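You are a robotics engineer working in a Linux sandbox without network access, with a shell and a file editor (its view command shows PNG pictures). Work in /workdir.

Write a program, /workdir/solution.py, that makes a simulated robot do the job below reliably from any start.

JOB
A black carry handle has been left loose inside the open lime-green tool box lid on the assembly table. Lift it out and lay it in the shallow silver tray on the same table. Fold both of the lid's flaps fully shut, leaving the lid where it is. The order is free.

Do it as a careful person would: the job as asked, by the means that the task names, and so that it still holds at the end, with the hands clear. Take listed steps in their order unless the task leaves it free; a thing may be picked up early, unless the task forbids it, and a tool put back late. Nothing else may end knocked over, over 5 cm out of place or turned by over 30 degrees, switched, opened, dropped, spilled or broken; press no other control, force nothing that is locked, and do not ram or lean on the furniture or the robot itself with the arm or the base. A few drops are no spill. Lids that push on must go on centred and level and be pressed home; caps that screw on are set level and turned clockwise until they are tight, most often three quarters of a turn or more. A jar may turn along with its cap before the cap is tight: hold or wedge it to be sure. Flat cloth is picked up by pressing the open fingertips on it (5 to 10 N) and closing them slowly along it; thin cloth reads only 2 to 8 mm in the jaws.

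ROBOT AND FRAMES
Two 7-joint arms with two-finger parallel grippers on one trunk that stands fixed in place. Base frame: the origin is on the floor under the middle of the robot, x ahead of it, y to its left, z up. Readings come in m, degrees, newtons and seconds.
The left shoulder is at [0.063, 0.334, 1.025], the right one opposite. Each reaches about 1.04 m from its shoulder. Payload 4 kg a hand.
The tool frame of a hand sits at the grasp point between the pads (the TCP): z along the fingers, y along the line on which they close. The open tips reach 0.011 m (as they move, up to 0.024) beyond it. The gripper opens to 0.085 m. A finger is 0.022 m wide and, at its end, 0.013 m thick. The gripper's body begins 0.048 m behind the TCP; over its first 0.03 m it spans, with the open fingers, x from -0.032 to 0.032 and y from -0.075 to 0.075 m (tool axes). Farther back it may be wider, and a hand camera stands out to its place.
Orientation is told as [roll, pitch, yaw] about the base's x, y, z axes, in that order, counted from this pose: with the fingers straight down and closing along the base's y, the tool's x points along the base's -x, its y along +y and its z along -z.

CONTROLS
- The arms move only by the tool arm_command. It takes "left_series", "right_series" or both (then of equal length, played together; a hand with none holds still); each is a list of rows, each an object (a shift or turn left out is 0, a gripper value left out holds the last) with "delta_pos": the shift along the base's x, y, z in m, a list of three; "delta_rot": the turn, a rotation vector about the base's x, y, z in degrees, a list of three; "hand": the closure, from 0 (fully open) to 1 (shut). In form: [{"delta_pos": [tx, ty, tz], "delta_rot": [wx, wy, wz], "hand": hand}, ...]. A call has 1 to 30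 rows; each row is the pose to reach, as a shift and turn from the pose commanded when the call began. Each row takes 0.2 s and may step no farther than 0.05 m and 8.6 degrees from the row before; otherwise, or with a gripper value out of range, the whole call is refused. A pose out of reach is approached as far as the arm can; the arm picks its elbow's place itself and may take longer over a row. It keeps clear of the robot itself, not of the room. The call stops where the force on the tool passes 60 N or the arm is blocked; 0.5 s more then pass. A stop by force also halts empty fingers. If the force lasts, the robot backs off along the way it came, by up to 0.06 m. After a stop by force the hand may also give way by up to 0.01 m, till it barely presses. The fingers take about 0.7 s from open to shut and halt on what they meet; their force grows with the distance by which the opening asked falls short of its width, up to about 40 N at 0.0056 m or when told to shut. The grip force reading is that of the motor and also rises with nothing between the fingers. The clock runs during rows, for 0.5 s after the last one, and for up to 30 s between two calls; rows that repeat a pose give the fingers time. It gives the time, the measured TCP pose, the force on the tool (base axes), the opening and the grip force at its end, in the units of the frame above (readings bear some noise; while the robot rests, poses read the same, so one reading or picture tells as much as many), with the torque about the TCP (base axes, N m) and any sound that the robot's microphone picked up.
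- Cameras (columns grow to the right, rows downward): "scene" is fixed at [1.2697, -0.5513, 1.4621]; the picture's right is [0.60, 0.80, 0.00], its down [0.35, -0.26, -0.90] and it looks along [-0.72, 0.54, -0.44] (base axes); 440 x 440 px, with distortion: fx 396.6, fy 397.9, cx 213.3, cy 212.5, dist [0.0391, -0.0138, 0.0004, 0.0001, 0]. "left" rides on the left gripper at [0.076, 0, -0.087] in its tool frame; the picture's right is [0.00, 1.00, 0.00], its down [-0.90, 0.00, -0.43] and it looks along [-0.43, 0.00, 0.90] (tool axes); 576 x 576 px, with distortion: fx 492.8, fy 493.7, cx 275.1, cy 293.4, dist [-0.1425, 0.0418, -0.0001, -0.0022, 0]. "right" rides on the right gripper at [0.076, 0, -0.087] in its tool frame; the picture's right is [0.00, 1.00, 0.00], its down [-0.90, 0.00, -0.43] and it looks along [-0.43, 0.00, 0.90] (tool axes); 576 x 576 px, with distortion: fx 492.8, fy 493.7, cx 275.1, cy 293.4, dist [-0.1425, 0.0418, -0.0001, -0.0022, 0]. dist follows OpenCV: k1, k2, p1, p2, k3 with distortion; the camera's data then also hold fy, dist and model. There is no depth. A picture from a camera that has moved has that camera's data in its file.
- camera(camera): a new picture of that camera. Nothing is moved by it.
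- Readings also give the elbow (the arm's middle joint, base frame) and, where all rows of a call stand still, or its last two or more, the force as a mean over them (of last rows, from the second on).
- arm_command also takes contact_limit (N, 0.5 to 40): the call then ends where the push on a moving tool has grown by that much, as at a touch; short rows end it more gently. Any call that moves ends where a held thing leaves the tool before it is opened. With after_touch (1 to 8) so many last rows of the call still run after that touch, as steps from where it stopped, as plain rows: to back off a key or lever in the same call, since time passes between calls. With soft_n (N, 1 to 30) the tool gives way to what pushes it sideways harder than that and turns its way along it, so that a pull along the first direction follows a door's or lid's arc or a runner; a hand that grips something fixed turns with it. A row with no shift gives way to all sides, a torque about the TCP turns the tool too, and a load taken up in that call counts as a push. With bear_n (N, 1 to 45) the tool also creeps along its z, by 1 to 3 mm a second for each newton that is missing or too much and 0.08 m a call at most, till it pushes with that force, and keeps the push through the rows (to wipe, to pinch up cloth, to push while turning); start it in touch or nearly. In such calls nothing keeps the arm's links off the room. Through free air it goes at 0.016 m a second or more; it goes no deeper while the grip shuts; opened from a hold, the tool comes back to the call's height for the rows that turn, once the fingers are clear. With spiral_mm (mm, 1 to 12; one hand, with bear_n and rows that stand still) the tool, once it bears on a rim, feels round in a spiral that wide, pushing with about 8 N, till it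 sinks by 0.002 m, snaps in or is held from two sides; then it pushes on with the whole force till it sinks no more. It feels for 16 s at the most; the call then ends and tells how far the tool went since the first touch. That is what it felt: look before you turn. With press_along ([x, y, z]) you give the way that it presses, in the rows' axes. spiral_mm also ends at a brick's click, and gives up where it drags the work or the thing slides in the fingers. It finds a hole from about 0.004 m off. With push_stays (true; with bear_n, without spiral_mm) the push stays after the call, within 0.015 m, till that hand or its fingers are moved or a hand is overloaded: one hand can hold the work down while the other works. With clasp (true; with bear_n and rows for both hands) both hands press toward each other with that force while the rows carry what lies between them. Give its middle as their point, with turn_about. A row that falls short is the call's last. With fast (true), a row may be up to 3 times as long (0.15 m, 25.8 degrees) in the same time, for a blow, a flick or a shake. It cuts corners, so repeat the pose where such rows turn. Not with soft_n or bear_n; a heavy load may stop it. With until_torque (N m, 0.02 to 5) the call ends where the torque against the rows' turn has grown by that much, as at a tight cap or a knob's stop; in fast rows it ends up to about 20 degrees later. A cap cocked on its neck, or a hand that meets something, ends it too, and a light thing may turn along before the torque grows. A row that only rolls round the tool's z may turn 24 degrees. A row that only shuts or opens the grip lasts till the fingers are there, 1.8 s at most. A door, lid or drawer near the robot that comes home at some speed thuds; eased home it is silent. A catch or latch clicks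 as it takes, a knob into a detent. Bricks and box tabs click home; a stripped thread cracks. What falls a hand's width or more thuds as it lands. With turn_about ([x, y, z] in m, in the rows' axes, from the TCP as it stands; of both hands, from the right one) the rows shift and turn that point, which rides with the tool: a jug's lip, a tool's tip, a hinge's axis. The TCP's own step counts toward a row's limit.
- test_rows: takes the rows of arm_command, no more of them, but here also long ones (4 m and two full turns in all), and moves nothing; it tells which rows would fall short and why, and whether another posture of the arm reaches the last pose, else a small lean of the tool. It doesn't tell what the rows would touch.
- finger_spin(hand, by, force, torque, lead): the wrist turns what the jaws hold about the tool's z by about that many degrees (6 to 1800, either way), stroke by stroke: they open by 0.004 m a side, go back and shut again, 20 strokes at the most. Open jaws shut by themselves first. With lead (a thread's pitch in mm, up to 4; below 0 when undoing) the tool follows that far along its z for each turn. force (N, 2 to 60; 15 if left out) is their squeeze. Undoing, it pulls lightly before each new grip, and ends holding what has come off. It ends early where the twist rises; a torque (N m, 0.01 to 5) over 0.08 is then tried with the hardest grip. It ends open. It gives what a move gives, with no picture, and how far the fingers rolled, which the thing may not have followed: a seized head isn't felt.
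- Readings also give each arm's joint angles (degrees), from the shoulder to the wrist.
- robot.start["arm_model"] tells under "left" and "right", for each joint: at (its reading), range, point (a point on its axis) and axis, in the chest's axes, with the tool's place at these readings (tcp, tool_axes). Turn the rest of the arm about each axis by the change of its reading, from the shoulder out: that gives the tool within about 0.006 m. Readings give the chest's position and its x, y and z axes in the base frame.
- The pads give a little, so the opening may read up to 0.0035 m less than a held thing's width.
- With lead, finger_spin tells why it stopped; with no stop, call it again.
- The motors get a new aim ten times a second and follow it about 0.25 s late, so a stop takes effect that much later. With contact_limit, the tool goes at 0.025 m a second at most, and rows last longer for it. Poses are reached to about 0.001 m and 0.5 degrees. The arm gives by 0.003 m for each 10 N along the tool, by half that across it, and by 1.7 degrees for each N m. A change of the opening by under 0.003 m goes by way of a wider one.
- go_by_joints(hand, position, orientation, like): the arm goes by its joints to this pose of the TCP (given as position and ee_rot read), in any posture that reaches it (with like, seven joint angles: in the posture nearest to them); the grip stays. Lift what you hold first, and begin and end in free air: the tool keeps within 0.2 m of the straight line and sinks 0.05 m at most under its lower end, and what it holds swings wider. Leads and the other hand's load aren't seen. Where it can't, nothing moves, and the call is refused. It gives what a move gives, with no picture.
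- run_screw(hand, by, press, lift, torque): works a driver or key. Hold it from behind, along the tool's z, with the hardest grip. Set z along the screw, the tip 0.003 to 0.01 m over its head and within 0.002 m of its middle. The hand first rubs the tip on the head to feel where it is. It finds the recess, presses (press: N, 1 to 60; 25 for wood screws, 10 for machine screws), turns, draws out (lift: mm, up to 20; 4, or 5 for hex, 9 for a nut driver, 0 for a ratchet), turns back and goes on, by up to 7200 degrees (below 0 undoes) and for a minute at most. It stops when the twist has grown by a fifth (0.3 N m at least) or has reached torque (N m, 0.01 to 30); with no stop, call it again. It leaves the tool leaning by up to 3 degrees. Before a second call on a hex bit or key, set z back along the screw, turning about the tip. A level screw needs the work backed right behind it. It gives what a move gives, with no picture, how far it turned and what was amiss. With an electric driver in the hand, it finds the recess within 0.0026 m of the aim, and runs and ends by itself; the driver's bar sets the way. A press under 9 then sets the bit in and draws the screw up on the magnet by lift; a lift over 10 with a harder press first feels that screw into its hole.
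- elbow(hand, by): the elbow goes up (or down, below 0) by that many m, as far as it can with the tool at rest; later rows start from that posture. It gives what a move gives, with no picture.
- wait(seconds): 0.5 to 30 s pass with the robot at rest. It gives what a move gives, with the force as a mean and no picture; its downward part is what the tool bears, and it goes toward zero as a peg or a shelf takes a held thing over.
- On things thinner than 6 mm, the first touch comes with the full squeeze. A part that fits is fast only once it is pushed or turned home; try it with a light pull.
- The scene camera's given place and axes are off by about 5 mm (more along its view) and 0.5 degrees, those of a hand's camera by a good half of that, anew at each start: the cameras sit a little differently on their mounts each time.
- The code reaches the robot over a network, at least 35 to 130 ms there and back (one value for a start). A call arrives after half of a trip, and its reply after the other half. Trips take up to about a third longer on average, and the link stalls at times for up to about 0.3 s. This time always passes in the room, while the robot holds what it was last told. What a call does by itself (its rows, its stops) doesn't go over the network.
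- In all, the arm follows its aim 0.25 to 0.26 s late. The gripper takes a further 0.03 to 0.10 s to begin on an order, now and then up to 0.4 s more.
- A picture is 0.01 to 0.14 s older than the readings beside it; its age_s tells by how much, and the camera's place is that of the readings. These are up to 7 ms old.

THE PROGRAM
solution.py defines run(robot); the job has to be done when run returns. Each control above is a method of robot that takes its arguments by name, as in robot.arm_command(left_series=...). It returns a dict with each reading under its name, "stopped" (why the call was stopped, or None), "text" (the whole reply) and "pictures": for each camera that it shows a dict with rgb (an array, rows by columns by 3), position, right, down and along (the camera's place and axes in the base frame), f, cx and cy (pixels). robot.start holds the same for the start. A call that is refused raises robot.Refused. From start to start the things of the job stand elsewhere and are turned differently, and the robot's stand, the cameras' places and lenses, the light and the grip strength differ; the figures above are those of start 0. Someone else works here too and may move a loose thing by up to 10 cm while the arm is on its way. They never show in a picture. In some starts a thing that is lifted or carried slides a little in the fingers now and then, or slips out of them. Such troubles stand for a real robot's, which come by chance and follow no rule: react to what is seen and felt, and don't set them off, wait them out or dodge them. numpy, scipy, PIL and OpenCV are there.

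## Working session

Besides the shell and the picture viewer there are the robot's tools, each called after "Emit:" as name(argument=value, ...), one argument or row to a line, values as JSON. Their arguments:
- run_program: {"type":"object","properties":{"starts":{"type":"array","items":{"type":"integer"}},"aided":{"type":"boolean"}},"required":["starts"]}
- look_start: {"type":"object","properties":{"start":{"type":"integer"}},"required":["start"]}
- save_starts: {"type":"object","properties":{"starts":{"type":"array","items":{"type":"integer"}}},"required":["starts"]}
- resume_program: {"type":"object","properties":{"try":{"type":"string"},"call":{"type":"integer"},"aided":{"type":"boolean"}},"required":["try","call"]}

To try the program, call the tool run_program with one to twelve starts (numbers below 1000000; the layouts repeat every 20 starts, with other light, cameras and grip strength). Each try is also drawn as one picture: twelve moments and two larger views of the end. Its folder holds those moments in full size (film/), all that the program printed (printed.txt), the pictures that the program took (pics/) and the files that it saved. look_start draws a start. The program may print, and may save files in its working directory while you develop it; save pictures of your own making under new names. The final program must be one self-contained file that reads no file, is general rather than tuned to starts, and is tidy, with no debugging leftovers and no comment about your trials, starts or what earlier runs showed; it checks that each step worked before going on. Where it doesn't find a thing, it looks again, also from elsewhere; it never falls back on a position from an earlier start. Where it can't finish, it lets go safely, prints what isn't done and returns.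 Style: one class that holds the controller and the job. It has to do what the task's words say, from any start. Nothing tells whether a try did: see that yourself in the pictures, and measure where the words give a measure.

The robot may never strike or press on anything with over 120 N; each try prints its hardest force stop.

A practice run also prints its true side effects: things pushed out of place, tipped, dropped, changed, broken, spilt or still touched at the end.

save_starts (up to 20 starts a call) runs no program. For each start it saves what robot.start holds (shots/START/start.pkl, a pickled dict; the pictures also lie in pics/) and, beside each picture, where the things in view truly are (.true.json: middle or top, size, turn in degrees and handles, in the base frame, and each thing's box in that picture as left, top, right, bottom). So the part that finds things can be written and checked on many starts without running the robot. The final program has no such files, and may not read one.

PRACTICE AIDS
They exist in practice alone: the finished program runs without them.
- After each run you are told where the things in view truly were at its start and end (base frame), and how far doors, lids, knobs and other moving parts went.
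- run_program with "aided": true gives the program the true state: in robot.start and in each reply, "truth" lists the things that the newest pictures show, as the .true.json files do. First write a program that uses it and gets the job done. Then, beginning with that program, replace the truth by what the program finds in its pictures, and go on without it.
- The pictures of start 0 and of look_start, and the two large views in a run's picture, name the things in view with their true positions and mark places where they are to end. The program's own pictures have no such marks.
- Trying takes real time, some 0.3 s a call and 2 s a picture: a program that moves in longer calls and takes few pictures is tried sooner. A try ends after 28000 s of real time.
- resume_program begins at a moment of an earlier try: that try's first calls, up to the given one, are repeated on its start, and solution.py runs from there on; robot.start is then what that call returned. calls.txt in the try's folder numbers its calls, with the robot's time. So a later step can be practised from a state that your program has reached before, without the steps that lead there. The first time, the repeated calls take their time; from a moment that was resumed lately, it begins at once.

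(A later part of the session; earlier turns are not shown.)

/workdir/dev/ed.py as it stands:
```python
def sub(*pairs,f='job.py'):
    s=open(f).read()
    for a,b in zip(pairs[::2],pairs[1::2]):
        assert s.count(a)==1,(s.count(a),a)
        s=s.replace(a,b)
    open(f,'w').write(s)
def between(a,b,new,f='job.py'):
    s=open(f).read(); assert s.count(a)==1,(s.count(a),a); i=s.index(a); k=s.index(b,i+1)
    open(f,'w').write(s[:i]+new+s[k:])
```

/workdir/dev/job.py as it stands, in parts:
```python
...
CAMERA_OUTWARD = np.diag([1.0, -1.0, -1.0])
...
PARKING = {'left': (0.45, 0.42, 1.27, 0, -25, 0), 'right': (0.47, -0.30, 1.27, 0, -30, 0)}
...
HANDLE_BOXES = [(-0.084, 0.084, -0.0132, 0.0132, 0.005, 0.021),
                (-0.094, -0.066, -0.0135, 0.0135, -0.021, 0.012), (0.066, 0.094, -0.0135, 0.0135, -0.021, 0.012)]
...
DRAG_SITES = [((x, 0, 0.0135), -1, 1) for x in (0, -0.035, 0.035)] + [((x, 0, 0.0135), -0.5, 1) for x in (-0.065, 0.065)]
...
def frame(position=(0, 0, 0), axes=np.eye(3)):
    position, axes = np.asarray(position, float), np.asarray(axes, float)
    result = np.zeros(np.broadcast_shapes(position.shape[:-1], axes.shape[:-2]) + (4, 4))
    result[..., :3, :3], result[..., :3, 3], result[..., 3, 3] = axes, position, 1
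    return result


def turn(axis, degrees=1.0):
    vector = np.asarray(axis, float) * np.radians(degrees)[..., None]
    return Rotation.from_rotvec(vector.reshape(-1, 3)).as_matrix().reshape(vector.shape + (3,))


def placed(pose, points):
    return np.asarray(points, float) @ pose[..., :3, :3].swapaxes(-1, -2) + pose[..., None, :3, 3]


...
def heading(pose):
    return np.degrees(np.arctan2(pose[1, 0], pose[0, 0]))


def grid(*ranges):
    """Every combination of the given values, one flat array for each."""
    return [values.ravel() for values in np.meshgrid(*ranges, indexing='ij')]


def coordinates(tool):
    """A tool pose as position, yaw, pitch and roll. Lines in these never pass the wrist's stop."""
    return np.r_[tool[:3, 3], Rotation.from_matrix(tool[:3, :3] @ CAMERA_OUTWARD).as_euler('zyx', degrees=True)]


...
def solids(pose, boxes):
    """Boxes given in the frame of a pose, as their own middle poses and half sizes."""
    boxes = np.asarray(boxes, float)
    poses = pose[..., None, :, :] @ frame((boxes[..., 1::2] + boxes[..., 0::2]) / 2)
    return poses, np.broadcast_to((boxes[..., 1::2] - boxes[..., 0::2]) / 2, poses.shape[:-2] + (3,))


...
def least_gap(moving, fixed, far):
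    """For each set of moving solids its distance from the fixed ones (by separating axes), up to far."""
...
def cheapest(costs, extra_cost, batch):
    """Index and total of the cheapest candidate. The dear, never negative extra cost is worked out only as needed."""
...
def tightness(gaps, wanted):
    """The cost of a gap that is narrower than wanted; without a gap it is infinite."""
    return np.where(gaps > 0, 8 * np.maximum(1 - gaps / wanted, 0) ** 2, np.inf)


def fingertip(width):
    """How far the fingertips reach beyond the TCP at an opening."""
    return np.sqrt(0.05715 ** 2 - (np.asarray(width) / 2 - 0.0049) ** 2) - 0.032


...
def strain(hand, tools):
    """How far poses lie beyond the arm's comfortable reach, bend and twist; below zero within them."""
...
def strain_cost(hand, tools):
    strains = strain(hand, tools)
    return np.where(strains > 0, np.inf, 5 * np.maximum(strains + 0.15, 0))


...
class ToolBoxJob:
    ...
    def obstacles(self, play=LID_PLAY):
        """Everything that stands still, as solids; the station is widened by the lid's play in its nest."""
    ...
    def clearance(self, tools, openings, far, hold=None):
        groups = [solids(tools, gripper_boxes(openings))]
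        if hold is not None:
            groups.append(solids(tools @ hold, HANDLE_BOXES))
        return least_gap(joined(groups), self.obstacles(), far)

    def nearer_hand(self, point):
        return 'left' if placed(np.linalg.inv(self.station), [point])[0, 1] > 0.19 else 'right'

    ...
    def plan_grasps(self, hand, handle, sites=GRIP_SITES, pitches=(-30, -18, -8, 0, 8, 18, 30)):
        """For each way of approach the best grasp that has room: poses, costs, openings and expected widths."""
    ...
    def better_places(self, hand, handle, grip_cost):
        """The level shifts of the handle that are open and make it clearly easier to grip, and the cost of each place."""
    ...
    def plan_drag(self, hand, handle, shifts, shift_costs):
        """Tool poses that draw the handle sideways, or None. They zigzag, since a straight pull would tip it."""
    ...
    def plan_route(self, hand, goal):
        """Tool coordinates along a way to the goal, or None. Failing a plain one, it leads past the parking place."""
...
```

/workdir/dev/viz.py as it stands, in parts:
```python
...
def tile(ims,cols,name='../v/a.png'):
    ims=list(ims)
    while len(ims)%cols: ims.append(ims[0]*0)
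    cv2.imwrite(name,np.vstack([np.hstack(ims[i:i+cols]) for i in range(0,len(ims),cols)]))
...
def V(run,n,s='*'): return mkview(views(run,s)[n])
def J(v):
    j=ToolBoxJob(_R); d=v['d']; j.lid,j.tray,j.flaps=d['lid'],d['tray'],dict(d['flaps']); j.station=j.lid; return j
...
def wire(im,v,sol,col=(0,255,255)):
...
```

View /workdir/runs/044_start116/film.png

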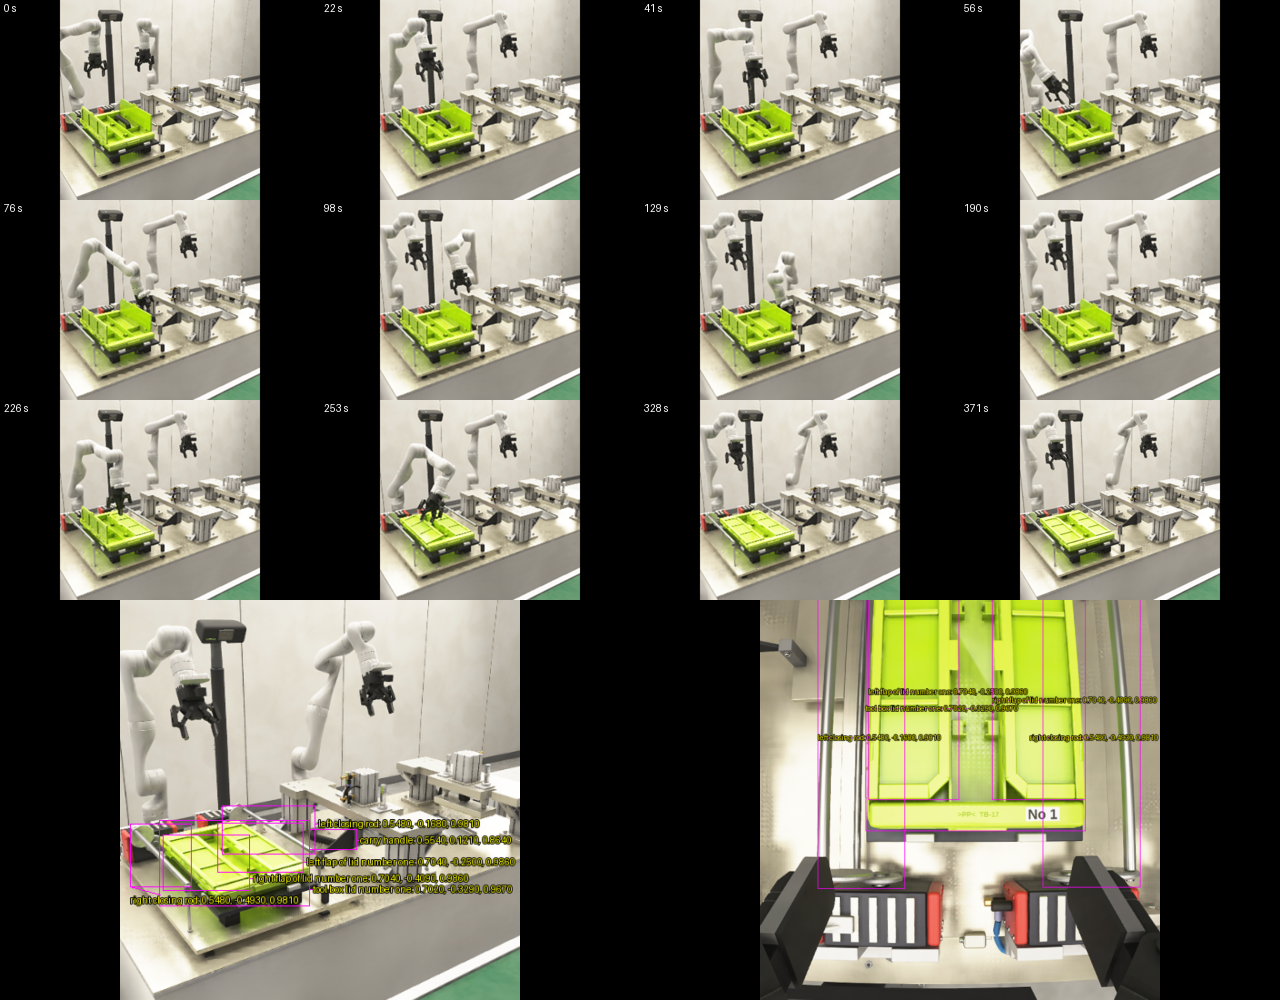

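```bash
cd /workdir; cat > dev/slips.py <<'E'
import glob,re,numpy as np
for f in sorted(glob.glob('runs/*/log.txt')):
    L=open(f).read().split('\n')
    for i,l in enumerate(L):
        if 'held thing left' in l:
            m=re.search(r'(left|right) stop.*T\[([^\]]*)\]',l)
            if not m: continue
            a=eval('['+m.group(2)+']'); nxt=next((k for k in L[i:] if 'find_handle' in k),'')
            t=re.search(r'P\[([^\]]*)\]',nxt)
            b=eval('['+t.group(1)+']') if t else None
            print(f[5:-8],m.group(1),a,'->',b and [round(x,3) for x in b[:3]]+[round(x) for x in b[3:]], b and 'drop %.2f off %.2f'%(a[2]-0.02-b[2],np.hypot(a[0]-b[0],a[1]-b[1])))
E
python3 dev/slips.py; cat dev/trays.json
```

```text
016_start3 right [-0.04, 0.055, 1.033, -1, -9, 20] -> [-0.067, 0.081, 0.97, 0, 0, 175] drop 0.04 off 0.04
016_start3 right [-0.069, 0.078, 1.113, -4, -2, 24] -> [-0.069, 0.096, 0.976, -2, 3, 4] drop 0.12 off 0.02
017_start0 right [-0.16, 0.319, 0.932, 0, 0, 23] -> [-0.169, 0.312, 0.862, -100, 0, 3] drop 0.05 off 0.01
017_start0 left [-0.181, 0.293, 1.104, 3, -14, 7] -> [-0.187, 0.24, 0.864, -90, 0, 172] drop 0.22 off 0.05
017_start3 left [-0.124, 0.305, 1.161, 0, -18, -16] -> [-0.133, 0.271, 0.871, 0, 0, -2] drop 0.27 off 0.04
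017_start3 left [-0.11, 0.272, 0.938, -2, -8, -5] -> [-0.062, 0.152, 0.957, -58, 0, 180] drop -0.04 off 0.13
021_start3 left [-0.094, 0.761, 1.202, -5, -26, -21] -> [-0.108, 0.653, 0.871, -180, 0, 131] drop 0.31 off 0.11
021_start9 left [-0.235, 0.659, 1.189, 0, -22, 15] -> [-0.223, 0.667, 0.864, 90, 0, 139] drop 0.31 off 0.01
021_start9 left [-0.22, 0.702, 0.928, -36, 3, 7] -> [-0.226, 0.683, 0.864, 90, 0, 149] drop 0.04 off 0.02
022_start13 right [-0.08, 0.013, 1.197, 0, -22, 24] -> [-0.033, 0.074, 0.97, 180, 0, 167] drop 0.21 off 0.08
022_start8 right [-0.171, 0.286, 0.986, 0, 0, 19] -> [-0.191, 0.29, 0.863, -90, 0, 169] drop 0.10 off 0.02
022_start8 left [-0.201, 0.347, 1.14, -8, -23, -4] -> [-0.219, 0.322, 0.864, 90, 0, 45] drop 0.26 off 0.03
025_start13 right [-0.062, 0.058, 1.033, 0, 0, 20] -> [-0.061, 0.072, 0.97, 0, 0, -3] drop 0.04 off 0.01
033_start12 right [-0.166, 0.292, 0.962, 0, 0, 20] -> [-0.17, 0.401, 0.871, -180, 0, -1] drop 0.07 off 0.11
033_start12 left [-0.1, 0.367, 0.938, -87, -8, 30] -> [-0.172, 0.388, 0.871, -180, 0, -2] drop 0.05 off 0.07
033_start12 left [-0.217, 0.343, 1.081, 2, 0, 0] -> [-0.204, 0.316, 0.864, -90, 0, 35] drop 0.20 off 0.03
033_start13 left [-0.208, 0.422, 1.173, 0, -22, 11] -> [-0.119, 0.418, 0.864, 90, 0, 48] drop 0.29 off 0.09
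033_start16 right [-0.183, 0.268, 1.024, 0, 0, 20] -> [-0.191, 0.341, 0.871, -180, 0, 25] drop 0.13 off 0.07
033_start3 right [-0.162, 0.303, 0.935, 0, 0, 20] -> [-0.215, 0.394, 0.868, 124, 0, 39] drop 0.05 off 0.11
033_start3 left [-0.207, 0.265, 1.087, 0, -17, 8] -> [-0.143, 0.255, 0.871, -180, 0, -3] drop 0.20 off 0.06
035_start104 left [-0.163, 0.324, 1.144, 0, -20, 0] -> [-0.146, 0.323, 0.871, 0, 0, 5] drop 0.25 off 0.02
035_start13 right [-0.126, 0.134, 1.199, 0, -22, 20] -> [-0.049, 0.067, 0.963, -90, 0, -2] drop 0.22 off 0.10
035_start13 left [-0.167, 0.351, 1.166, -1, -22, -2] -> [-0.124, 0.436, 0.864, -90, 0, 12] drop 0.28 off 0.10
039_start13 right [-0.185, 0.22, 1.16, 38, -22, 4] -> [-0.171, 0.37, 0.871, 180, 0, 89] drop 0.27 off 0.15
042_start111 right [-0.173, 0.289, 1.019, 0, -12, 14] -> [-0.164, 0.37, 0.863, -90, 0, 6] drop 0.14 off 0.08
042_start114 left [-0.17, 0.767, 1.127, 10, -10, -13] -> [-0.159, 0.792, 0.868, 90, 0, 26] drop 0.24 off 0.03
042_start16 right [-0.111, 0.022, 1.138, 0, 0, 20] -> [-0.08, 0.083, 0.962, -90, 0, 7] drop 0.16 off 0.07
042_start16 right [-0.153, 0.087, 1.158, -60, -2, 17] -> None None
043_start111 left [-0.074, 0.712, 1.201, -4, -22, 7] -> [-0.105, 0.662, 0.864, -90, 0, 160] drop 0.32 off 0.06
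043_start114 left [-0.16, 0.309, 1.148, 0, -18, 0] -> [-0.162, 0.322, 0.863, -90, 0, 2] drop 0.26 off 0.01
043_start3 left [-0.106, 0.765, 1.109, -37, -22, 16] -> [-0.105, 0.914, 0.887, 172, -9, -3] drop 0.20 off 0.15
043_start8 right [-0.126, 0.021, 1.159, 0, 0, 20] -> [-0.068, 0.078, 0.962, 90, 0, 174] drop 0.18 off 0.08
043_start8 right [-0.207, 0.287, 0.982, 67, -2, 9] -> [-0.137, 0.263, 0.884, 101, 15, 61] drop 0.08 off 0.07
043_start8 left [-0.148, 0.252, 0.968, -124, 10, -21] -> [-0.178, 0.315, 0.863, 90, 0, 1] drop 0.08 off 0.07
044_start116 left [-0.214, 0.313, 1.188, 0, -21, 16] -> [-0.148, 0.451, 0.863, 90, 0, 20] drop 0.30 off 0.15
044_start117 right [-0.118, 0.034, 1.158, 0, 0, 12] -> [-0.082, 0.096, 0.97, -180, 0, 0] drop 0.17 off 0.07
044_start117 right [-0.118, 0.309, 1.049, -89, -3, 8] -> [-0.175, 0.266, 0.871, -180, 0, 174] drop 0.16 off 0.07
044_start16 left [-0.159, 0.309, 0.924, 0, 0, 16] -> [-0.158, 0.317, 0.871, 0, 0, 0] drop 0.03 off 0.01
044_start3 right [-0.158, 0.305, 0.942, 0, 0, 20] -> [-0.172, 0.336, 0.863, -90, 0, 39] drop 0.06 off 0.03
044_start3 left [-0.205, 0.314, 0.941, -141, 3, 9] -> [-0.174, 0.335, 0.863, -90, 0, 36] drop 0.06 off 0.04
044_start3 left [-0.188, 0.314, 0.94, 34, -2, 14] -> [-0.181, 0.324, 0.863, -90, 0, 47] drop 0.06 off 0.01
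{"1": [-0.2201, 0.741, 24.0, 0.6944, -0.2802], "0": [-0.0766, 0.8668, 154.0, 0.7021, -0.2789], "2": [-0.2918, 0.6294, 15.9, 0.7114, -0.2289], "3": [0.0439, 0.8585, 142.0, 0.7506, -0.3303], "4": [-0.1594, 0.6385, 22.0, 0.7544, -0.2292], "5": [-0.0811, 0.7292, 21.1, 0.7518, -0.2784], "6": [-0.1067, 0.7765, 78.9, 0.7516, -0.2791], "7": [-0.0883, 0.8179, 63.9, 0.7036, -0.3291], "9": [-0.2292, 0.8415, 81.0, 0.76, -0.3301], "10": [0.0348, 0.8247, 139.9, 0.7126, -0.3325], "11": [-0.0146, 0.8144, 175.0, 0.7513, -0.2292], "12": [-0.318, 0.7589, 163.0, 0.7024, -0.3304], "13": [-0.1919, 0.8418, 140.9, 0.753, -0.3305], "14": [-0.1323, 0.7932, 31.0, 0.7509, -0.2797], "8": [-0.1889, 0.6778, 30.1, 0.7507, -0.3286], "15": [-0.041, 0.7749, 107.0, 0.6916, -0.2788], "16": [-0.0298, 0.8888, 172.8, 0.7034, -0.3313], "17": [0.0376, 0.6955, 0.0, 0.7012, -0.2783], "18": [0.0224, 0.6408, 20.9, 0.7504, -0.2796], "19": [-0.0582, 0.6206, 16.1, 0.651, -0.2798]}
```

```bash
cd /workdir; grep -n "def drag_clear" -A32 dev/job_043.py; grep -n "def plan_drag" -A48 dev/job_043.py; sed -n 36,44p runs/044_start117/calls.txt | cut -c1-400
```

```text
459:    def drag_clear(self, handle, least_gain):
460-        """Walks the handle sideways under the shut fingertips, to where it can be gripped better; tells whether it tried."""
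461-        hands = sorted(PARKING, key=lambda hand: hand != self.nearer_hand(handle[:3, 3]))
462-        gains = self.drag_gains(hands[0], handle)
463-        for hand in hands:
464-            path = self.plan_drag(hand, handle, np.where(gains > least_gain, gains.max() - gains, np.inf))
465-            if path is None:
466-                continue
467-            self.take_turn(hand)
468-            self.set_opening(hand, 0)
469-            if not self.travel(hand, path[0] @ frame(-0.03 * Z)):
470-                continue
471-            if self.confirm_handle(hand, handle) is not None:
472-                self.slide(hand, frame(0.004 * Z) @ path[0], guard=2.5, step=0.004)
473-                if not self.slide(hand, frame(-0.005 * Z) @ path[0], guard=2.5, step=0.002):
474-                    path[:, 2, 3] += self.tool(hand)[2, 3] - path[0, 2, 3] - 0.0015
475-                    self.follow(hand, tool_at(line_through([coordinates(pose) for pose in path], 0.005)[0]), guard=12)
476-                self.slide(hand, frame(0.005 * Z) @ self.tool(hand) @ frame(-0.025 * Z), guard=10)
477-            return True
478-        return False
479-
480-    def pick(self, plan):
481-        """Grips the handle as planned, provided that it is still there when the hand arrives."""
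482-        hand, back = plan['hand'], frame(-STANDOFF * Z)
483-        self.take_turn(hand)
484-        self.set_opening(hand, plan['opening'])
485-        if not self.travel(hand, plan['grasp'] @ back):
486-            self.failed_grasps.append(plan['grasp'])
487-            return False
488-        handle = self.confirm_handle(hand, plan['handle'])
489-        if handle is None:
490-            return False
491-        grasp = handle @ np.linalg.inv(plan['handle']) @ plan['grasp']
966:    def plan_drag(self, hand, handle, distance_costs):
967-        """Tool poses that draw the handle sideways, or None. They zigzag, since a straight pull would tip it."""
968-        spots = np.array([spot for spot, low, high in DRAG_SITES if low <= np.clip(handle[2, 2], -1, 1) <= high])
969-        options = grid(np.nonzero(distance_costs < 30)[0], range(len(spots)), (0, 0.3, 0.6, 0.85), (-0.02, 0.02), (0, 90, 180, 270),
970-                       range(-10, 56, 5), (0, 1 / 6), range(-36, 37, 9))
971-        half_height, half_width = np.abs(handle[2, 1:3]) @ [(0.0132, 0.0075), (0.0075, 0.0132)]
972-
973-        def walk(step, ways, sites, insets, strokes, yaws, leans, rightings, pitches):
974-            """The tool poses at a step, and how far the handle has moved by then."""
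975-            distances = DRAG_DISTANCES[ways]
976-            level = turn(Z, heading(handle) + 90 + 90 * np.sign(distances))
977-            shifts = step % 2 * strokes[:, None] * level[:, :, 0] - step / 4 * np.abs(distances)[:, None] * level[:, :, 1]
978-            contacts = placed(handle, spots[sites]) + half_height * Z - half_width * insets[:, None] * level[:, :, 1]
979-            axes = level @ turn(X, leans * (1 - step * rightings)) @ turn(Y, pitches) @ turn(Z, yaws) @ CAMERA_OUTWARD
980-            down = -axes[:, 2]
981-            lowest = np.clip(down / 0.3, -1, 1) * (0.006, 0.009, fingertip(0) - 0.005) + 0.005 * down
982-            return frame(contacts + shifts, axes) @ frame(-lowest), shifts
983-
984-        def extra_cost(chosen):
985-            totals = np.zeros(len(chosen))
986-            for step in range(5):
987-                live = np.isfinite(totals)
988-                tools, shifts = walk(step, *(option[chosen[live]] for option in options))
989-                gaps = self.clearance(tools, 0.0, 0.006)
990-                if step:
991-                    moved = solids(frame(shifts + 0.01 * Z) @ handle, HANDLE_BOXES)
992-                    gaps = np.minimum(gaps, least_gap(moved, self.obstacles(0), 0.006))
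993-                totals[live] += tightness(gaps, 0.006) + strain_cost(hand, tools @ frame(-0.03 * Z))
994-                if np.isinf(totals).all():
995-                    break
996-            return totals
997-
998-        ways, sites, insets, _, _, leans, _, pitches = options
999-        costs = distance_costs[ways] + 50 * np.abs(spots[sites, 0]) + 3 * insets ** 2 + (np.abs(leans) + np.abs(pitches)) / 10
1000-        best, _ = cheapest(costs + strain_cost(hand, walk(0, *options)[0]), extra_cost, 1000)
1001-        return None if best is None else np.array([walk(step, *(option[[best]] for option in options))[0][0] for step in range(5)])
1002-
1003-    def plan_route(self, hand, goal):
1004-        """Tool coordinates along a way to the goal, or None. Failing a plain one, it leads past the parking place."""
1005-        ends, parking = [self.tool(hand), goal], tool_at(PARKING[hand])
1006-        route = self.plain_route(hand, np.array(ends))
1007-        if route is None:
1008-            out, back = (self.plain_route(hand, np.array([end, parking])) or self.way_out(hand, end) for end in ends)
1009-            route = out and back and out + back[::-1]
1010-        return route and line_through(route, 0.01)[0]
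1011-
1012-    def way_out(self, hand, pose):
1013-        """The corners of a way from a hemmed-in pose to the parking place, or None, found by a tree of random moves."""
1014-        opening, hold, root = self.opening(hand), self.held[hand], coordinates(pose)
36 93.6 s arm_command
37 93.6 s camera
38 95.8 s arm_command
39 97.3 s arm_command
40 101.7 s arm_command
41 103.5 s arm_command
42 109.0 s arm_command
43 110.5 s arm_command
44 110.6 s camera
```

```bash
cd /workdir; grep -n "drag" runs/*/log.txt | cut -c1-150 | head -40; sed -n '/^#3[3-9] /,/^#50/p' runs/044_start117/log.txt | cut -c1-220 | head -20; ls runs/044_start117 runs/044_start117/film | head -30
```

```text
runs/017_start0/log.txt:15:#40 v13 drag_clear -> True  [1s]
runs/017_start0/log.txt:22:#56 v18 drag_clear -> True  [1s]
runs/017_start0/log.txt:29:#72 v23 drag_clear -> True  [1s]
runs/017_start0/log.txt:36:#88 v28 drag_clear -> True  [1s]
runs/017_start0/log.txt:43:#104 v33 drag_clear -> True  [1s]
runs/017_start0/log.txt:50:#120 v38 drag_clear -> True  [1s]
runs/017_start0/log.txt:57:#136 v43 drag_clear -> True  [1s]
runs/017_start0/log.txt:64:#152 v48 drag_clear -> True  [1s]
runs/017_start0/log.txt:71:#168 v53 drag_clear -> True  [1s]
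runs/017_start0/log.txt:78:#184 v58 drag_clear -> True  [1s]
runs/017_start0/log.txt:85:#200 v63 drag_clear -> True  [1s]
runs/017_start0/log.txt:92:#216 v68 drag_clear -> True  [1s]
runs/017_start3/log.txt:46:#77 v22 drag_clear -> False  [0s]
runs/017_start4/log.txt:15:#40 v13 drag_clear -> True  [1s]
runs/017_start4/log.txt:22:#56 v18 drag_clear -> True  [1s]
runs/017_start4/log.txt:29:#72 v23 drag_clear -> True  [1s]
runs/017_start4/log.txt:36:#88 v28 drag_clear -> True  [1s]
runs/017_start4/log.txt:43:#104 v33 drag_clear -> True  [1s]
runs/019_start0/log.txt:5:#23 v9 drag_clear -> True  [2s]
runs/020_start0/log.txt:5:#26 v11 drag_clear -> True  [2s]
runs/022_start12/log.txt:16:#41 v13 drag_clear -> True  [1s]
runs/022_start12/log.txt:26:#65 v21 drag_clear -> True  [1s]
runs/022_start12/log.txt:33:#83 v26 drag_clear -> True  [1s]
runs/022_start12/log.txt:40:#100 v31 drag_clear -> True  [1s]
runs/022_start13/log.txt:18:#44 v15 drag_clear -> False  [0s]
runs/022_start8/log.txt:16:#40 v13 drag_clear -> True  [1s]
runs/025_start12/log.txt:14:#34 v12 drag_clear -> False  [1s]
runs/025_start15/log.txt:16:#40 v13 drag_clear -> True  [1s]
runs/025_start17/log.txt:15:#40 v13 drag_clear -> True  [1s]
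runs/025_start17/log.txt:22:#56 v18 drag_clear -> True  [1s]
runs/027_start12/log.txt:6:#26 v11 drag_clear -> True  [3s]
runs/032_start11/log.txt:19:#40 v16 drag_clear -> False  [2s]
runs/032_start11/log.txt:36:#88 v27 drag_clear -> False  [1s]
runs/033_start13/log.txt:18:#40 v13 drag_clear -> True  [2s]
runs/033_start16/log.txt:47:#97 v31 drag_clear -> True  [2s]
runs/033_start3/log.txt:21:#36 v11 drag_clear -> False  [1s]
runs/033_start3/log.txt:30:#53 v15 drag_clear -> False  [2s]
runs/035_start13/log.txt:40:#72 v21 drag_clear -> False  [2s]
runs/035_start13/log.txt:55:#112 v27 drag_clear -> False  [2s]
runs/040_start105/log.txt:11:#23 v5 drag_clear -> False  [7s]
#33 v12 find_handle -> P[-0.05, 0.1036, 0.97, 0.1, -0.0, 1.1] q=0.79 TRUE [-0.0487, 0.1037, 0.97] yaw -89.0 tilt 0 [8s]
#33 v12 plan_transfer -> None  [3s]
better_places n=5 best=5.5 [3s]
#33 v12 tow -> False  [2s]
#34 v12 set_opening(right,0) -> 0.000  [0s]
#37 v13 confirm_handle -> P[-0.049, 0.1041, 0.9702, 0.2, -0.0, 1.0] q=0.88 TRUE [-0.0487, 0.1037, 0.97] yaw -89.0 tilt 0 [0s]
   #39 t=97.3 right stop=the force on the tool  [] T[-0.05, 0.096, 1.017, -89, 0, 15] F=[0.1, 0.2, 2.1]
#41 v13 drag -> True  [1s]
#41 v13 shift_clear -> True  [6s]
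#46 v15 find_lid -> None [ 0.6994 -0.2799] -0.04 (90.448,87.928) TRUE [ 0.702 -0.28 ] 91.0 88.0 [2s]
#48 v16 spot_handle(view15) -> (P[-0.0698, 0.1044, 0.97, -0.0, -0.0, 0.5],P[-0.0698, 0.1044, 0.97, -0.0, 0.0, 0.5])  [4s]
#50 v17 find_handle -> P[-0.0668, 0.1048, 0.9704, 0.2, 0.0, 0.5] q=0.81 TRUE [-0.0657, 0.1047, 0.97] yaw -89.0 tilt 0 [8s]
runs/044_start117:
calls.txt
film
film.png
log.txt
pics
printed.txt
solution.py
views.pkl

runs/044_start117/film:
00_0s.png
01_32s.png
02_58s.png
03_92s.png
04_117s.png
05_153s.png
06_184s.png
07_238s.png
08_304s.png
09_387s.png
10_498s.png
11_610s.png
```

```bash
cd /workdir; for r in 019_start0 020_start0 022_start12 022_start8 025_start15 025_start17 033_start13 033_start16; do echo == $r; grep -B4 -A6 "drag_clear -> True" runs/$r/log.txt | grep "find_handle\|stop=" | sed 's/, /,/g; s/TRUE.*//; s/the force on the tool  \[\]/F/' | cut -c1-120; done
```

```text
== 019_start0
#4 v2 find_handle -> P[-0.054,0.1041,0.97,0.0,-0.0,0.3] q=0.76 
   #9 t=77.8 right stop=F T[-0.053,0.082,1.002,0,0,36] F=[-1.2,-0.4,0.1]
== 020_start0
#4 v2 find_handle -> P[-0.0538,0.1044,0.9701,-0.0,-0.0,0.3] q=0.73 
   #9 t=78.2 right stop=F T[-0.053,0.084,1.002,0,0,36] F=[0.5,-0.7,0.2]
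== 022_start12
#33 v12 find_handle -> P[-0.0651,0.1085,0.9702,0.1,-0.0,0.5] q=0.74 
   #38 t=84.2 right stop=F T[-0.066,0.087,1.001,0,0,44] F=[-1.1,0.9,0.1]
#57 v20 find_handle -> P[-0.0652,0.1084,0.9739,1.2,-0.3,0.5] q=0.59 
   #62 t=140.9 right stop=F T[-0.066,0.085,1.003,0,1,44] F=[0.2,0.8,0.0]
#75 v25 find_handle -> P[-0.065,0.1068,0.9702,0.1,0.0,0.5] q=0.64 
   #80 t=182.7 right stop=F T[-0.064,0.085,1.0,1,0,40] F=[1.1,0.8,0.4]
#93 v30 find_handle -> P[-0.0627,0.1015,0.9702,0.1,0.0,0.2] q=0.78 
   #98 t=225.2 right stop=F T[-0.063,0.081,1.003,0,0,32] F=[0.1,-0.1,0.6]
#109 v35 find_handle -> P[-0.0755,0.0904,0.9731,1.0,-0.3,0.2] q=0.66 
== 022_start8
#33 v12 find_handle -> P[-0.0674,0.1034,0.9702,0.1,-0.0,0.3] q=0.75 
   #38 t=82.2 right stop=F T[-0.072,0.083,1.003,0,-10,36] F=[0.0,-0.6,1.9]
#49 v17 find_handle -> P[-0.088,0.0831,0.9702,0.0,-0.0,0.9] q=0.54 
== 025_start15
#33 v12 find_handle -> P[-0.0553,0.1035,0.9704,0.1,0.0,-1.0] q=0.76 
   #38 t=83.5 right stop=F T[-0.056,0.081,1.001,-1,0,36] F=[-0.5,-0.1,1.4]
#49 v17 find_handle -> P[-0.0648,0.0859,0.9702,0.1,0.0,-1.0] q=0.86 
== 025_start17
#33 v12 find_handle -> P[-0.0543,0.1038,0.9704,0.1,0.0,-1.6] q=0.72 
   #38 t=87.5 right stop=F T[-0.053,0.083,1.002,-1,-1,36] F=[-0.2,-0.1,1.2]
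#49 v17 find_handle -> P[-0.0709,0.091,0.9706,0.1,0.0,-1.8] q=0.83 
   #54 t=127.0 right stop=F T[-0.071,0.073,1.007,-2,-1,24] F=[0.1,-1.4,1.3]
#65 v22 find_handle -> P[-0.075,0.0662,0.9701,-0.0,0.0,-2.5] q=0.81 
== 033_start13
   #38 t=85.4 right stop=F T[-0.065,0.1,1.018,-89,-10,15] F=[0.1,-0.6,0.8]
#49 v17 find_handle -> P[-0.0568,0.0731,0.9704,-0.1,-0.0,1.2] q=0.76 
== 033_start16
   #95 t=255.5 left stop=F T[-0.181,0.342,0.894,-65,6,14] F=[0.3,0.4,1.6]
#102 v33 find_handle -> P[-0.1701,0.3156,0.871,-180.0,-0.0,24.9] q=0.72 
   #108 t=302.9 left stop=F T[-0.101,0.341,0.899,-62,-6,23] F=[-0.7,0.6,1.0]
```

```bash
cd /workdir; ./lg 042 114; ./lg 043 3 | head -40
```

```text
#11 v3 find_lid [ 0.752 -0.28 ] -0.08 (90.899,88.029) TRUE [ 0.752 -0.28 ] 91.0 88.0
#16 v5 find_tray P[-0.1368,0.794,0.854,0.0,0.0,31.1] TRUE [-0.1381,0.7938,0.858] yaw -149.0 tilt 0
#21 v7 find_handle -> P[-0.0615,0.0753,0.9702,0.1,0.0,0.0] q=0.80 TRUE [-0.0621,0.0749,0.97] yaw -90.0 tilt 0
#21 v7 plan_transfer -> {hand=right grasp=T[-0.062,0.071,0.997,0,0,20] o=0.041 w=0.029 grip_cost=3.401 place=T[-0.16,0.305,0.898,0,0,20] to_tray=False cost=18.481} 
   #31 t=70.6 right stop=F T[-0.159,0.305,0.898,0,0,20] F=[-0.8,-0.6,0.2]
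#33 v9 deliver -> [0.592,0.019,0.87] 
#38 v11 find_handle -> P[-0.1601,0.3119,0.871,-0.1,0.0,0.3] q=0.81 TRUE [-0.1604,0.3107,0.871] yaw -90.0 tilt 0
#38 v11 plan_transfer -> {hand=left grasp=T[-0.16,0.311,0.898,0,0,4] o=0.051 w=0.027 grip_cost=0.152 place=T[-0.136,0.793,0.901,31,2,4] to_tray=True cost=0.152} 
   #50 t=119.2 left stop=the held thing left th ['heard: thud'] T[-0.17,0.767,1.127,10,-10,-13] F=[0.7,0.2,-0.9]
#50 v14 travel(left,T[-0.137,0.793,0.93,31,2,3]) -> False 
#50 v14 deliver -> [0.587,0.482,0.874] 
#55 v16 find_handle -> P[-0.1594,0.7923,0.8675,89.9,0.0,25.9] q=0.74 TRUE [-0.1601,0.7927,0.868] yaw 116.0 tilt 94
#57 v17 find_tray P[-0.1378,0.7941,0.854,0.0,0.0,30.1] TRUE [-0.1381,0.7938,0.858] yaw -149.0 tilt 0
#57 v17 plan_transfer -> {hand=left grasp=T[-0.153,0.78,0.888,26,0,0] o=0.039 w=0.015 grip_cost=0.125 place=T[-0.131,0.782,0.888,30,0,0] to_tray=True cost=2.132} 
   #69 t=162.5 left stop=F T[-0.132,0.789,0.9,30,0,0] F=[0.2,0.3,0.3]
#71 v20 deliver -> [0.615,0.519,0.874] 
#76 v22 find_handle -> P[-0.1379,0.7995,0.8675,90.2,0.0,30.2] q=0.77 TRUE [-0.1381,0.7998,0.868] yaw 120.0 tilt 94
#78 v23 find_tray P[-0.138,0.7941,0.854,0.0,0.0,30.1] TRUE [-0.1391,0.7938,0.858] yaw -149.0 tilt 0
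#84 v25 find_lid [ 0.753  -0.2791] -0.05 (90.864,88.373) TRUE [ 0.752 -0.28 ] 91.0 88.0
#100 v27 find_lid [ 0.7528 -0.278 ] -0.17 (0.000,88.625) TRUE [ 0.752 -0.279] -0.0 88.0
end t=273.3 calls=114 undone=[] cpu=66
#11 v3 find_lid [ 0.7518 -0.3297] 0.03 (90.708,88.066) TRUE [ 0.752 -0.33 ] 91.0 88.0
#16 v5 find_tray P[0.0444,0.8579,0.854,0.0,0.0,142.0] TRUE [0.0446,0.8567,0.858] yaw 142.0 tilt 0
#21 v7 find_handle -> P[-0.0621,0.0748,0.9703,0.2,-0.1,0.1] q=0.76 TRUE [-0.0617,0.0747,0.97] yaw -90.0 tilt 0
#21 v7 plan_transfer -> {hand=right grasp=T[-0.062,0.07,0.992,0,0,20] o=0.038 w=0.029 grip_cost=6.727 place=T[-0.16,0.306,0.892,0,0,20] to_tray=False cost=21.731} 
   #32 t=76.0 right stop=F T[-0.159,0.308,0.896,0,0,20] F=[-0.6,-0.4,1.9]
#34 v9 deliver -> [0.593,-0.029,0.87] 
#37 v10 find_tray P[0.0443,0.8572,0.854,0.0,0.0,142.0] TRUE [0.0446,0.8567,0.858] yaw 142.0 tilt 0
#41 v12 find_handle -> P[-0.1581,0.3182,0.871,-0.2,0.0,-0.0] q=0.77 TRUE [-0.1576,0.3178,0.871] yaw -90.0 tilt 0
#41 v12 plan_transfer -> {hand=left grasp=T[-0.129,0.316,0.891,0,-8,16] o=0.052 w=0.028 grip_cost=5.304 place=T[0.054,0.823,0.896,-37,-22,16] to_tray=True cost=10.463} 
   #52 t=132.8 left stop=the held thing left th ['heard: thud'] T[-0.106,0.765,1.109,-37,-22,16] F=[1.1,0.2,-0.7]
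#52 v14 travel(left,T[0.054,0.823,0.915,-37,-22,16]) -> False 
#52 v14 deliver -> [0.626,0.456,0.87] 
#55 v15 find_tray P[0.0445,0.8576,0.854,0.0,0.0,142.0] TRUE [0.0446,0.8567,0.858] yaw 142.0 tilt 0
#59 v17 find_handle -> P[-0.1055,0.914,0.8868,171.5,-9.4,-3.0] q=0.68 TRUE [-0.1033,0.9158,0.881] yaw 88.0 tilt 171
#59 v17 plan_transfer -> {hand=left grasp=T[-0.187,0.904,0.899,5,-1,47] o=0.054 w=0.030 grip_cost=17.760 place=T[0.082,0.786,0.918,143,-24,5] to_tray=True cost=31.718} 
#59 v17 drag_gains -> [6.544,4.99,4.471,-84.935,-84.435,-83.835]  [19s]
#59 v17 drag_clear -> False  [31s]
#68 v19 pick -> False 
#71 v20 find_tray P[0.0447,0.8577,0.854,0.0,0.0,142.0] TRUE [0.0446,0.8567,0.858] yaw 142.0 tilt 0
#75 v22 find_handle -> P[-0.1044,0.9265,0.882,177.2,-8.7,-1.8] q=0.66 TRUE [-0.1023,0.9268,0.881] yaw 89.0 tilt 172
#75 v22 plan_transfer -> {hand=left grasp=T[-0.192,0.916,0.895,5,-15,49] o=0.040 w=0.031 grip_cost=19.996 place=T[-0.214,0.3,0.903,0,-8,11] to_tray=False cost=44.677} 
#75 v22 drag_gains -> [11.057,-80.304,-80.804,-80.804,-80.304,-79.704]  [10s]
#75 v22 drag_clear -> False  [14s]
#84 v24 pick -> False 
#87 v25 find_tray P[0.0447,0.8582,0.854,0.0,0.0,142.0] TRUE [0.0446,0.8567,0.858] yaw 142.0 tilt 0
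#91 v27 find_handle -> P[-0.1013,0.9311,0.8809,177.7,-6.5,-8.0] q=0.68 TRUE [-0.1003,0.9308,0.881] yaw 82.0 tilt 172
#91 v27 plan_transfer -> {hand=left grasp=T[-0.189,0.929,0.896,-1,-18,47] o=0.043 w=0.031 grip_cost=19.988 place=T[-0.214,0.298,0.903,0,-8,10] to_tray=False cost=44.433} 
#91 v27 drag_gains -> [9.669,0.912,-80.812,-80.812,-80.312,-79.712]  [14s]
#91 v27 drag_clear -> False  [17s]
#100 v29 pick -> False 
#103 v30 find_tray P[0.0438,0.8582,0.854,0.0,0.0,142.0] TRUE [0.0446,0.8567,0.858] yaw 142.0 tilt 0
#107 v32 find_handle -> P[-0.0997,0.9319,0.8827,-174.8,6.3,165.3] q=0.69 TRUE [-0.0993,0.9308,0.881] yaw 75.0 tilt 172
#107 v32 plan_transfer 
#107 v32 drag_gains -> [-69.7,-70.3,-70.8,2.017,10.642,16.482]  [18s]
#111 v33 confirm_handle q=0.76 TRUE [-0.0993,0.9308,0.881] yaw 75.0 tilt 172
#111 v33 drag_clear -> True  [28s]
#115 v34 find_tray P[0.0442,0.8575,0.854,0.0,0.0,142.0] TRUE [0.0446,0.8567,0.858] yaw 142.0 tilt 0
#119 v36 find_handle -> P[-0.1006,0.9318,0.8827,-176.4,7.8,164.6] q=0.68 TRUE [-0.0993,0.9308,0.881] yaw 75.0 tilt 172
#119 v36 plan_transfer 
#119 v36 drag_gains -> [-69.7,-70.3,-70.8,-70.8,9.499,16.418]  [14s]
```

```bash
cd /workdir/dev; cp job.py job_044.py; cat > e47.py <<'E'
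from ed import *
between("    def plan_drag(self", "    def plan_route(self", '''    def plan_drag(self, hand, handle, shifts, shift_costs):
        """Tool poses that draw the handle along, or None. They zigzag along the bar, since a straight pull would tip it."""
        spots = np.array([spot for spot, low, high in DRAG_SITES if low <= np.clip(handle[2, 2], -1, 1) <= high])
        sites, insets, sides, yaws, leans, pitches = grid(range(len(spots)), (-0.4, 0, 0.3, 0.6, 0.85), (0, 180), range(0, 360, 90),
                                                          range(0, 56, 5), range(-36, 37, 9))
        half_height, half_width = np.abs(handle[2, 1:3]) @ [(0.0132, 0.0075), (0.0075, 0.0132)]
        level = turn(Z, heading(handle) + sides)
        contacts = placed(handle, spots[sites]) + half_height * Z - half_width * insets[:, None] * level[:, :, 1]
        axes = level @ turn(X, leans) @ turn(Y, pitches) @ turn(Z, yaws) @ CAMERA_OUTWARD
        down = -axes[:, 2]
        lowest = np.clip(down / 0.3, -1, 1) * (0.006, 0.009, fingertip(0) - 0.005) + 0.005 * down
        tools = frame(contacts, axes) @ frame(-lowest)
        costs = 50 * np.abs(spots[sites, 0]) + 3 * insets + (leans + np.abs(pitches)) / 10 + strain_cost(hand, tools)
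        live = np.isfinite(costs)
        costs[live] += tightness(self.clearance(tools[live], 0.0, 0.005), 0.005)
        touch, shift, strokes = grid(np.argsort(costs)[:300], range(len(shifts)), (-0.02, 0.02))
        strokes = strokes[:, None] * turn(Z, heading(handle))[:, 0]

        def extra_cost(chosen):
            totals = np.zeros(len(chosen))
            for share, stroke in ((0.1, 1), (0.4, 0), (0.7, 1), (1, 0), (1, 1)):
                moves = frame(share * shifts[shift[chosen]] + stroke * strokes[chosen])
                poses = moves @ tools[touch[chosen]]
                room = least_gap(solids(frame(0.01 * Z) @ moves @ handle, HANDLE_BOXES), self.obstacles(0), 0.002) + 0.003
                totals += tightness(np.minimum(self.clearance(poses, 0.0, 0.005), room), 0.005) / 3
            return totals + strain_cost(hand, poses @ frame(-0.03 * Z))

        best, _ = cheapest(costs[touch] + shift_costs[shift], extra_cost, 500)
        if best is None:
            return None
        steps = np.arange(2 * int(np.linalg.norm(shifts[shift[best]]) / 0.005 + 1) + 1)[:, None]
        return frame(steps / steps[-1] * shifts[shift[best]] + steps % 2 * strokes[best]) @ tools[touch[best]]

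''')
E
python3 e47.py; cat > t44.py <<'E'
from viz import *
import sys,time
def test(run,n,s,H):
    v=V(run,n,s); j=J(v); h=j.lid@frame(H[:3],Rotation.from_euler('xyz',H[3:],degrees=True).as_matrix())
    t=time.time(); hand=j.nearer_hand(h[:3,3]); S,C=j.better_places(hand,h,np.inf); print(S.round(3).tolist(),C.round(1))
    for hand in PARKING:
        d=j.plan_drag(hand,h,S,C); print(hand,None if d is None else (len(d),[np.round(coordinates(np.linalg.inv(j.lid)@p),3).tolist() for p in d[[0,1,-1]]]),time.time()-t)
test(44,16,116,[-0.1476,0.4509,0.8634,90.0,-0.1,20.5])
test(44,11,117,[-0.05,0.1036,0.97,0.1,0,1.1])
test(44,11,117,[-0.0651,0.1085,0.9702,0.1,-0.0,0.5])
E
python3 t44.py
```

```text
[[-0.029, -0.064, 0.0], [-0.045, -0.1, 0.0], [0.039, -0.103, 0.0]] [23.4 13.5 34.7]
left None 12.735267162322998
right None 14.565161228179932
[[0.0, -0.014, 0.0], [-0.017, -0.017, 0.0], [0.0, -0.024, 0.0], [-0.026, -0.027, 0.0], [0.001, -0.038, 0.0]] [17.2 14.5  9.1  7.6  5.9]
left (11, [[-0.119, 0.091, 1.018, -88.664, -35.802, 10.783], [-0.141, 0.089, 1.018, -88.664, -35.802, 10.783], [-0.136, 0.073, 1.018, -88.664, -35.802, 10.783]]) 2.471938371658325
right (17, [[-0.05, 0.099, 1.017, 91.063, 0.285, 14.997], [-0.07, 0.097, 1.017, 91.063, 0.285, 14.997], [-0.049, 0.061, 1.017, 91.063, 0.285, 14.997]]) 3.926445484161377
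[[-0.017, -0.017, 0.0], [0.0, -0.024, 0.0], [0.017, -0.017, 0.0], [0.0, -0.038, 0.0], [0.027, -0.027, 0.0]] [20.7 12.8 20.6  5.6 10.5]
left None 1.9288415908813477
right (17, [[-0.065, 0.1, 1.017, -89.517, 0.129, 14.999], [-0.085, 0.098, 1.017, -89.517, 0.129, 14.999], [-0.065, 0.062, 1.017, -89.517, 0.129, 14.999]]) 3.311809539794922
```

```bash
cd /workdir/dev; cat > t45.py <<'E'
from viz import *
import sys,time
v=V(44,16,116); j=J(v); H=[-0.1476,0.4509,0.8634,90.0,-0.1,20.5]
h=j.lid@frame(H[:3],Rotation.from_euler('xyz',H[3:],degrees=True).as_matrix())
ims=[]
for n in (15,16):
    v=V(44,n,116); im=np.uint8(v['rgb'][...,::-1]).copy(); wire(im,v,j.obstacles(0)); ims.append(im)
tile(ims,2)
for fl in (90,0):
  j.flaps={1:fl,-1:fl}
  for s in (0.008,0.014,0.024,0.038,0.05,0.07):
    S=np.array([s*h[:3,:3]@Z]); 
    p=frame(S[0])@h
    print(fl,s,S.round(3),[round(j.plan_grasps(hd,p)[1].min(initial=99),1) for hd in PARKING],[(lambda d:None if d is None else np.round(coordinates(np.linalg.inv(j.lid)@d[0]),3).tolist())(j.plan_drag(hd,h,S,np.zeros(1))) for hd in PARKING])
E
python3 t45.py
```

```text
90 0.008 [[ 0.003 -0.007  0.   ]] [np.float64(99.0), np.float64(99.0)] [None, None]
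90 0.014 [[ 0.005 -0.013  0.   ]] [np.float64(99.0), np.float64(99.0)] [None, None]
90 0.024 [[ 0.008 -0.022  0.   ]] [np.float64(99.0), np.float64(99.0)] [None, None]
90 0.038 [[ 0.013 -0.036  0.   ]] [np.float64(18.3), np.float64(18.1)] [None, None]
90 0.05 [[ 0.018 -0.047  0.   ]] [np.float64(14.1), np.float64(14.1)] [None, None]
90 0.07 [[ 0.025 -0.065  0.   ]] [np.float64(9.3), np.float64(9.3)] [None, None]
0 0.008 [[ 0.003 -0.007  0.   ]] [np.float64(99.0), np.float64(99.0)] [None, None]
0 0.014 [[ 0.005 -0.013  0.   ]] [np.float64(99.0), np.float64(99.0)] [None, None]
0 0.024 [[ 0.008 -0.022  0.   ]] [np.float64(99.0), np.float64(99.0)] [None, None]
0 0.038 [[ 0.013 -0.036  0.   ]] [np.float64(18.3), np.float64(18.1)] [None, None]
0 0.05 [[ 0.018 -0.047  0.   ]] [np.float64(14.1), np.float64(14.1)] [None, None]
0 0.07 [[ 0.025 -0.065  0.   ]] [np.float64(9.3), np.float64(9.3)] [None, None]
```

View /workdir/v/a.png

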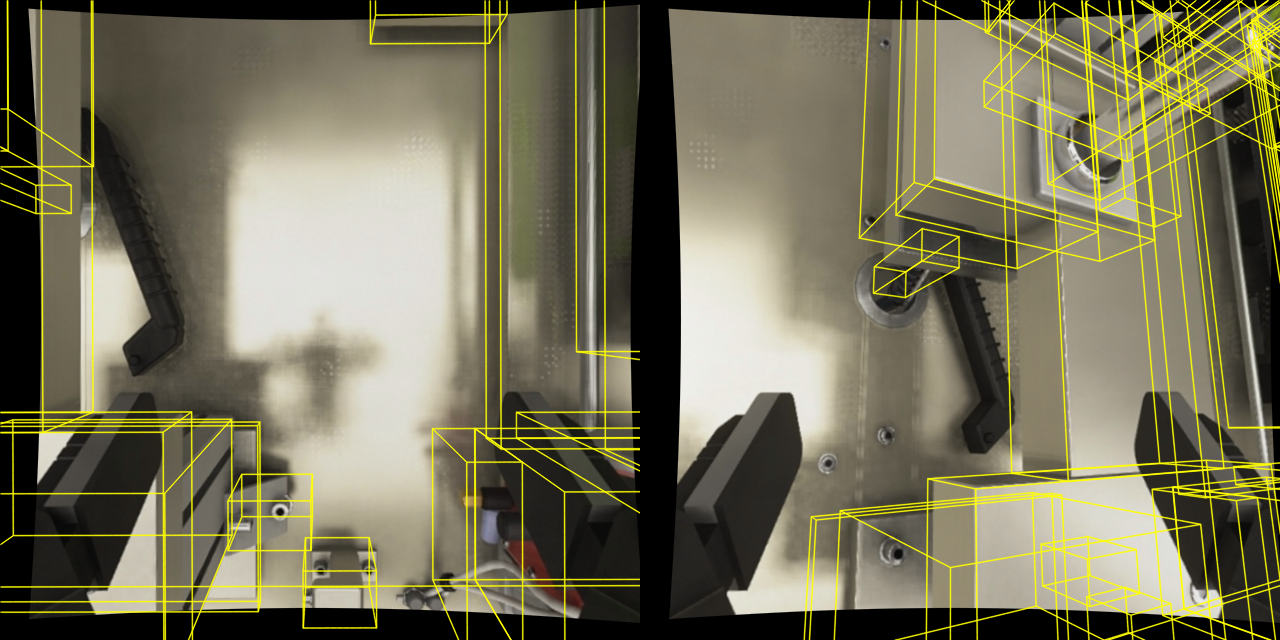

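```bash
cd /workdir/dev; cat > t45.py <<'E'
from viz import *
import sys,time
v=V(44,16,116); j=J(v); H=[-0.1476,0.4509,0.8634,90.0,-0.1,20.5]
handle=j.lid@frame(H[:3],Rotation.from_euler('xyz',H[3:],degrees=True).as_matrix())
spots = np.array([spot for spot, low, high in DRAG_SITES if low <= np.clip(handle[2, 2], -1, 1) <= high]); print(placed(np.linalg.inv(j.lid)@handle,spots).round(3))
sites, insets, sides, yaws, leans, pitches = grid(range(len(spots)), (-0.4, 0, 0.3, 0.6, 0.85), (0, 180), range(0, 360, 90), range(0, 66, 5), range(-36, 37, 9))
half_height, half_width = np.abs(handle[2, 1:3]) @ [(0.0132, 0.0075), (0.0075, 0.0132)]
level = turn(Z, heading(handle) + sides)
contacts = placed(handle, spots[sites]) + half_height * Z - half_width * insets[:, None] * level[:, :, 1]
axes = level @ turn(X, leans) @ turn(Y, pitches) @ turn(Z, yaws) @ CAMERA_OUTWARD
down = -axes[:, 2]
lowest = np.clip(down / 0.3, -1, 1) * (0.006, 0.009, fingertip(0) - 0.005) + 0.005 * down
tools = frame(contacts, axes) @ frame(-lowest)
g=j.clearance(tools,0.,0.02)
for k in np.argsort(-g)[:400:20]: print(g[k].round(4),sites[k],insets[k],sides[k],yaws[k],leans[k],pitches[k],[strain(h,tools[k]).round(2) for h in PARKING])
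for h in PARKING:
  ok=strain(h,tools)<0; k=np.argmax(np.where(ok,g,-1)); print(h,g[k].round(4),sites[k],insets[k],sides[k],yaws[k],leans[k],pitches[k])
E
python3 t45.py
```

```text
[[-0.143  0.438  0.863]
 [-0.176  0.426  0.863]
 [-0.11   0.451  0.863]
 [-0.204  0.415  0.863]
 [-0.082  0.461  0.864]
 [-0.228  0.435  0.863]
 [-0.076  0.492  0.864]]
-0.0022 3 0.85 0 270 45 9 [np.float64(0.39), np.float64(-0.25)]
-0.0048 3 0.0 0 180 55 27 [np.float64(0.81), np.float64(0.61)]
-0.006 1 0.3 0 0 45 -9 [np.float64(-0.01), np.float64(-0.25)]
-0.007 0 0.6 0 180 45 -18 [np.float64(0.45), np.float64(0.45)]
-0.0079 3 0.85 0 0 45 0 [np.float64(0.15), np.float64(-0.26)]
-0.0085 1 0.6 0 0 50 9 [np.float64(0.61), np.float64(-0.15)]
-0.0094 0 0.85 0 0 40 -27 [np.float64(-0.22), np.float64(-0.22)]
-0.0102 1 0.3 0 270 50 9 [np.float64(0.61), np.float64(-0.15)]
-0.011 3 -0.4 0 0 50 9 [np.float64(0.52), np.float64(-0.15)]
-0.0115 1 0.85 0 0 45 0 [np.float64(0.23), np.float64(-0.26)]
-0.0123 0 0.85 0 270 40 -18 [np.float64(-0.26), np.float64(-0.3)]
-0.0129 1 -0.4 0 270 45 0 [np.float64(0.17), np.float64(-0.26)]
-0.0136 1 0.6 0 270 50 27 [np.float64(0.77), np.float64(0.17)]
-0.0141 3 -0.4 0 0 45 9 [np.float64(0.3), np.float64(-0.25)]
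-0.0145 1 0.3 0 270 40 -18 [np.float64(-0.3), np.float64(-0.3)]
-0.0151 0 0.0 0 180 50 0 [np.float64(0.5), np.float64(0.41)]
-0.0156 5 0.3 0 180 55 27 [np.float64(0.81), np.float64(0.57)]
-0.0161 0 0.6 0 180 45 -9 [np.float64(0.31), np.float64(0.33)]
-0.0165 1 -0.4 0 180 50 0 [np.float64(0.34), np.float64(0.32)]
-0.0169 1 -0.4 0 270 45 9 [np.float64(0.52), np.float64(-0.25)]
left -0.0037 0 0.6 0 0 45 -27
right -0.0022 3 0.85 0 270 45 9
```

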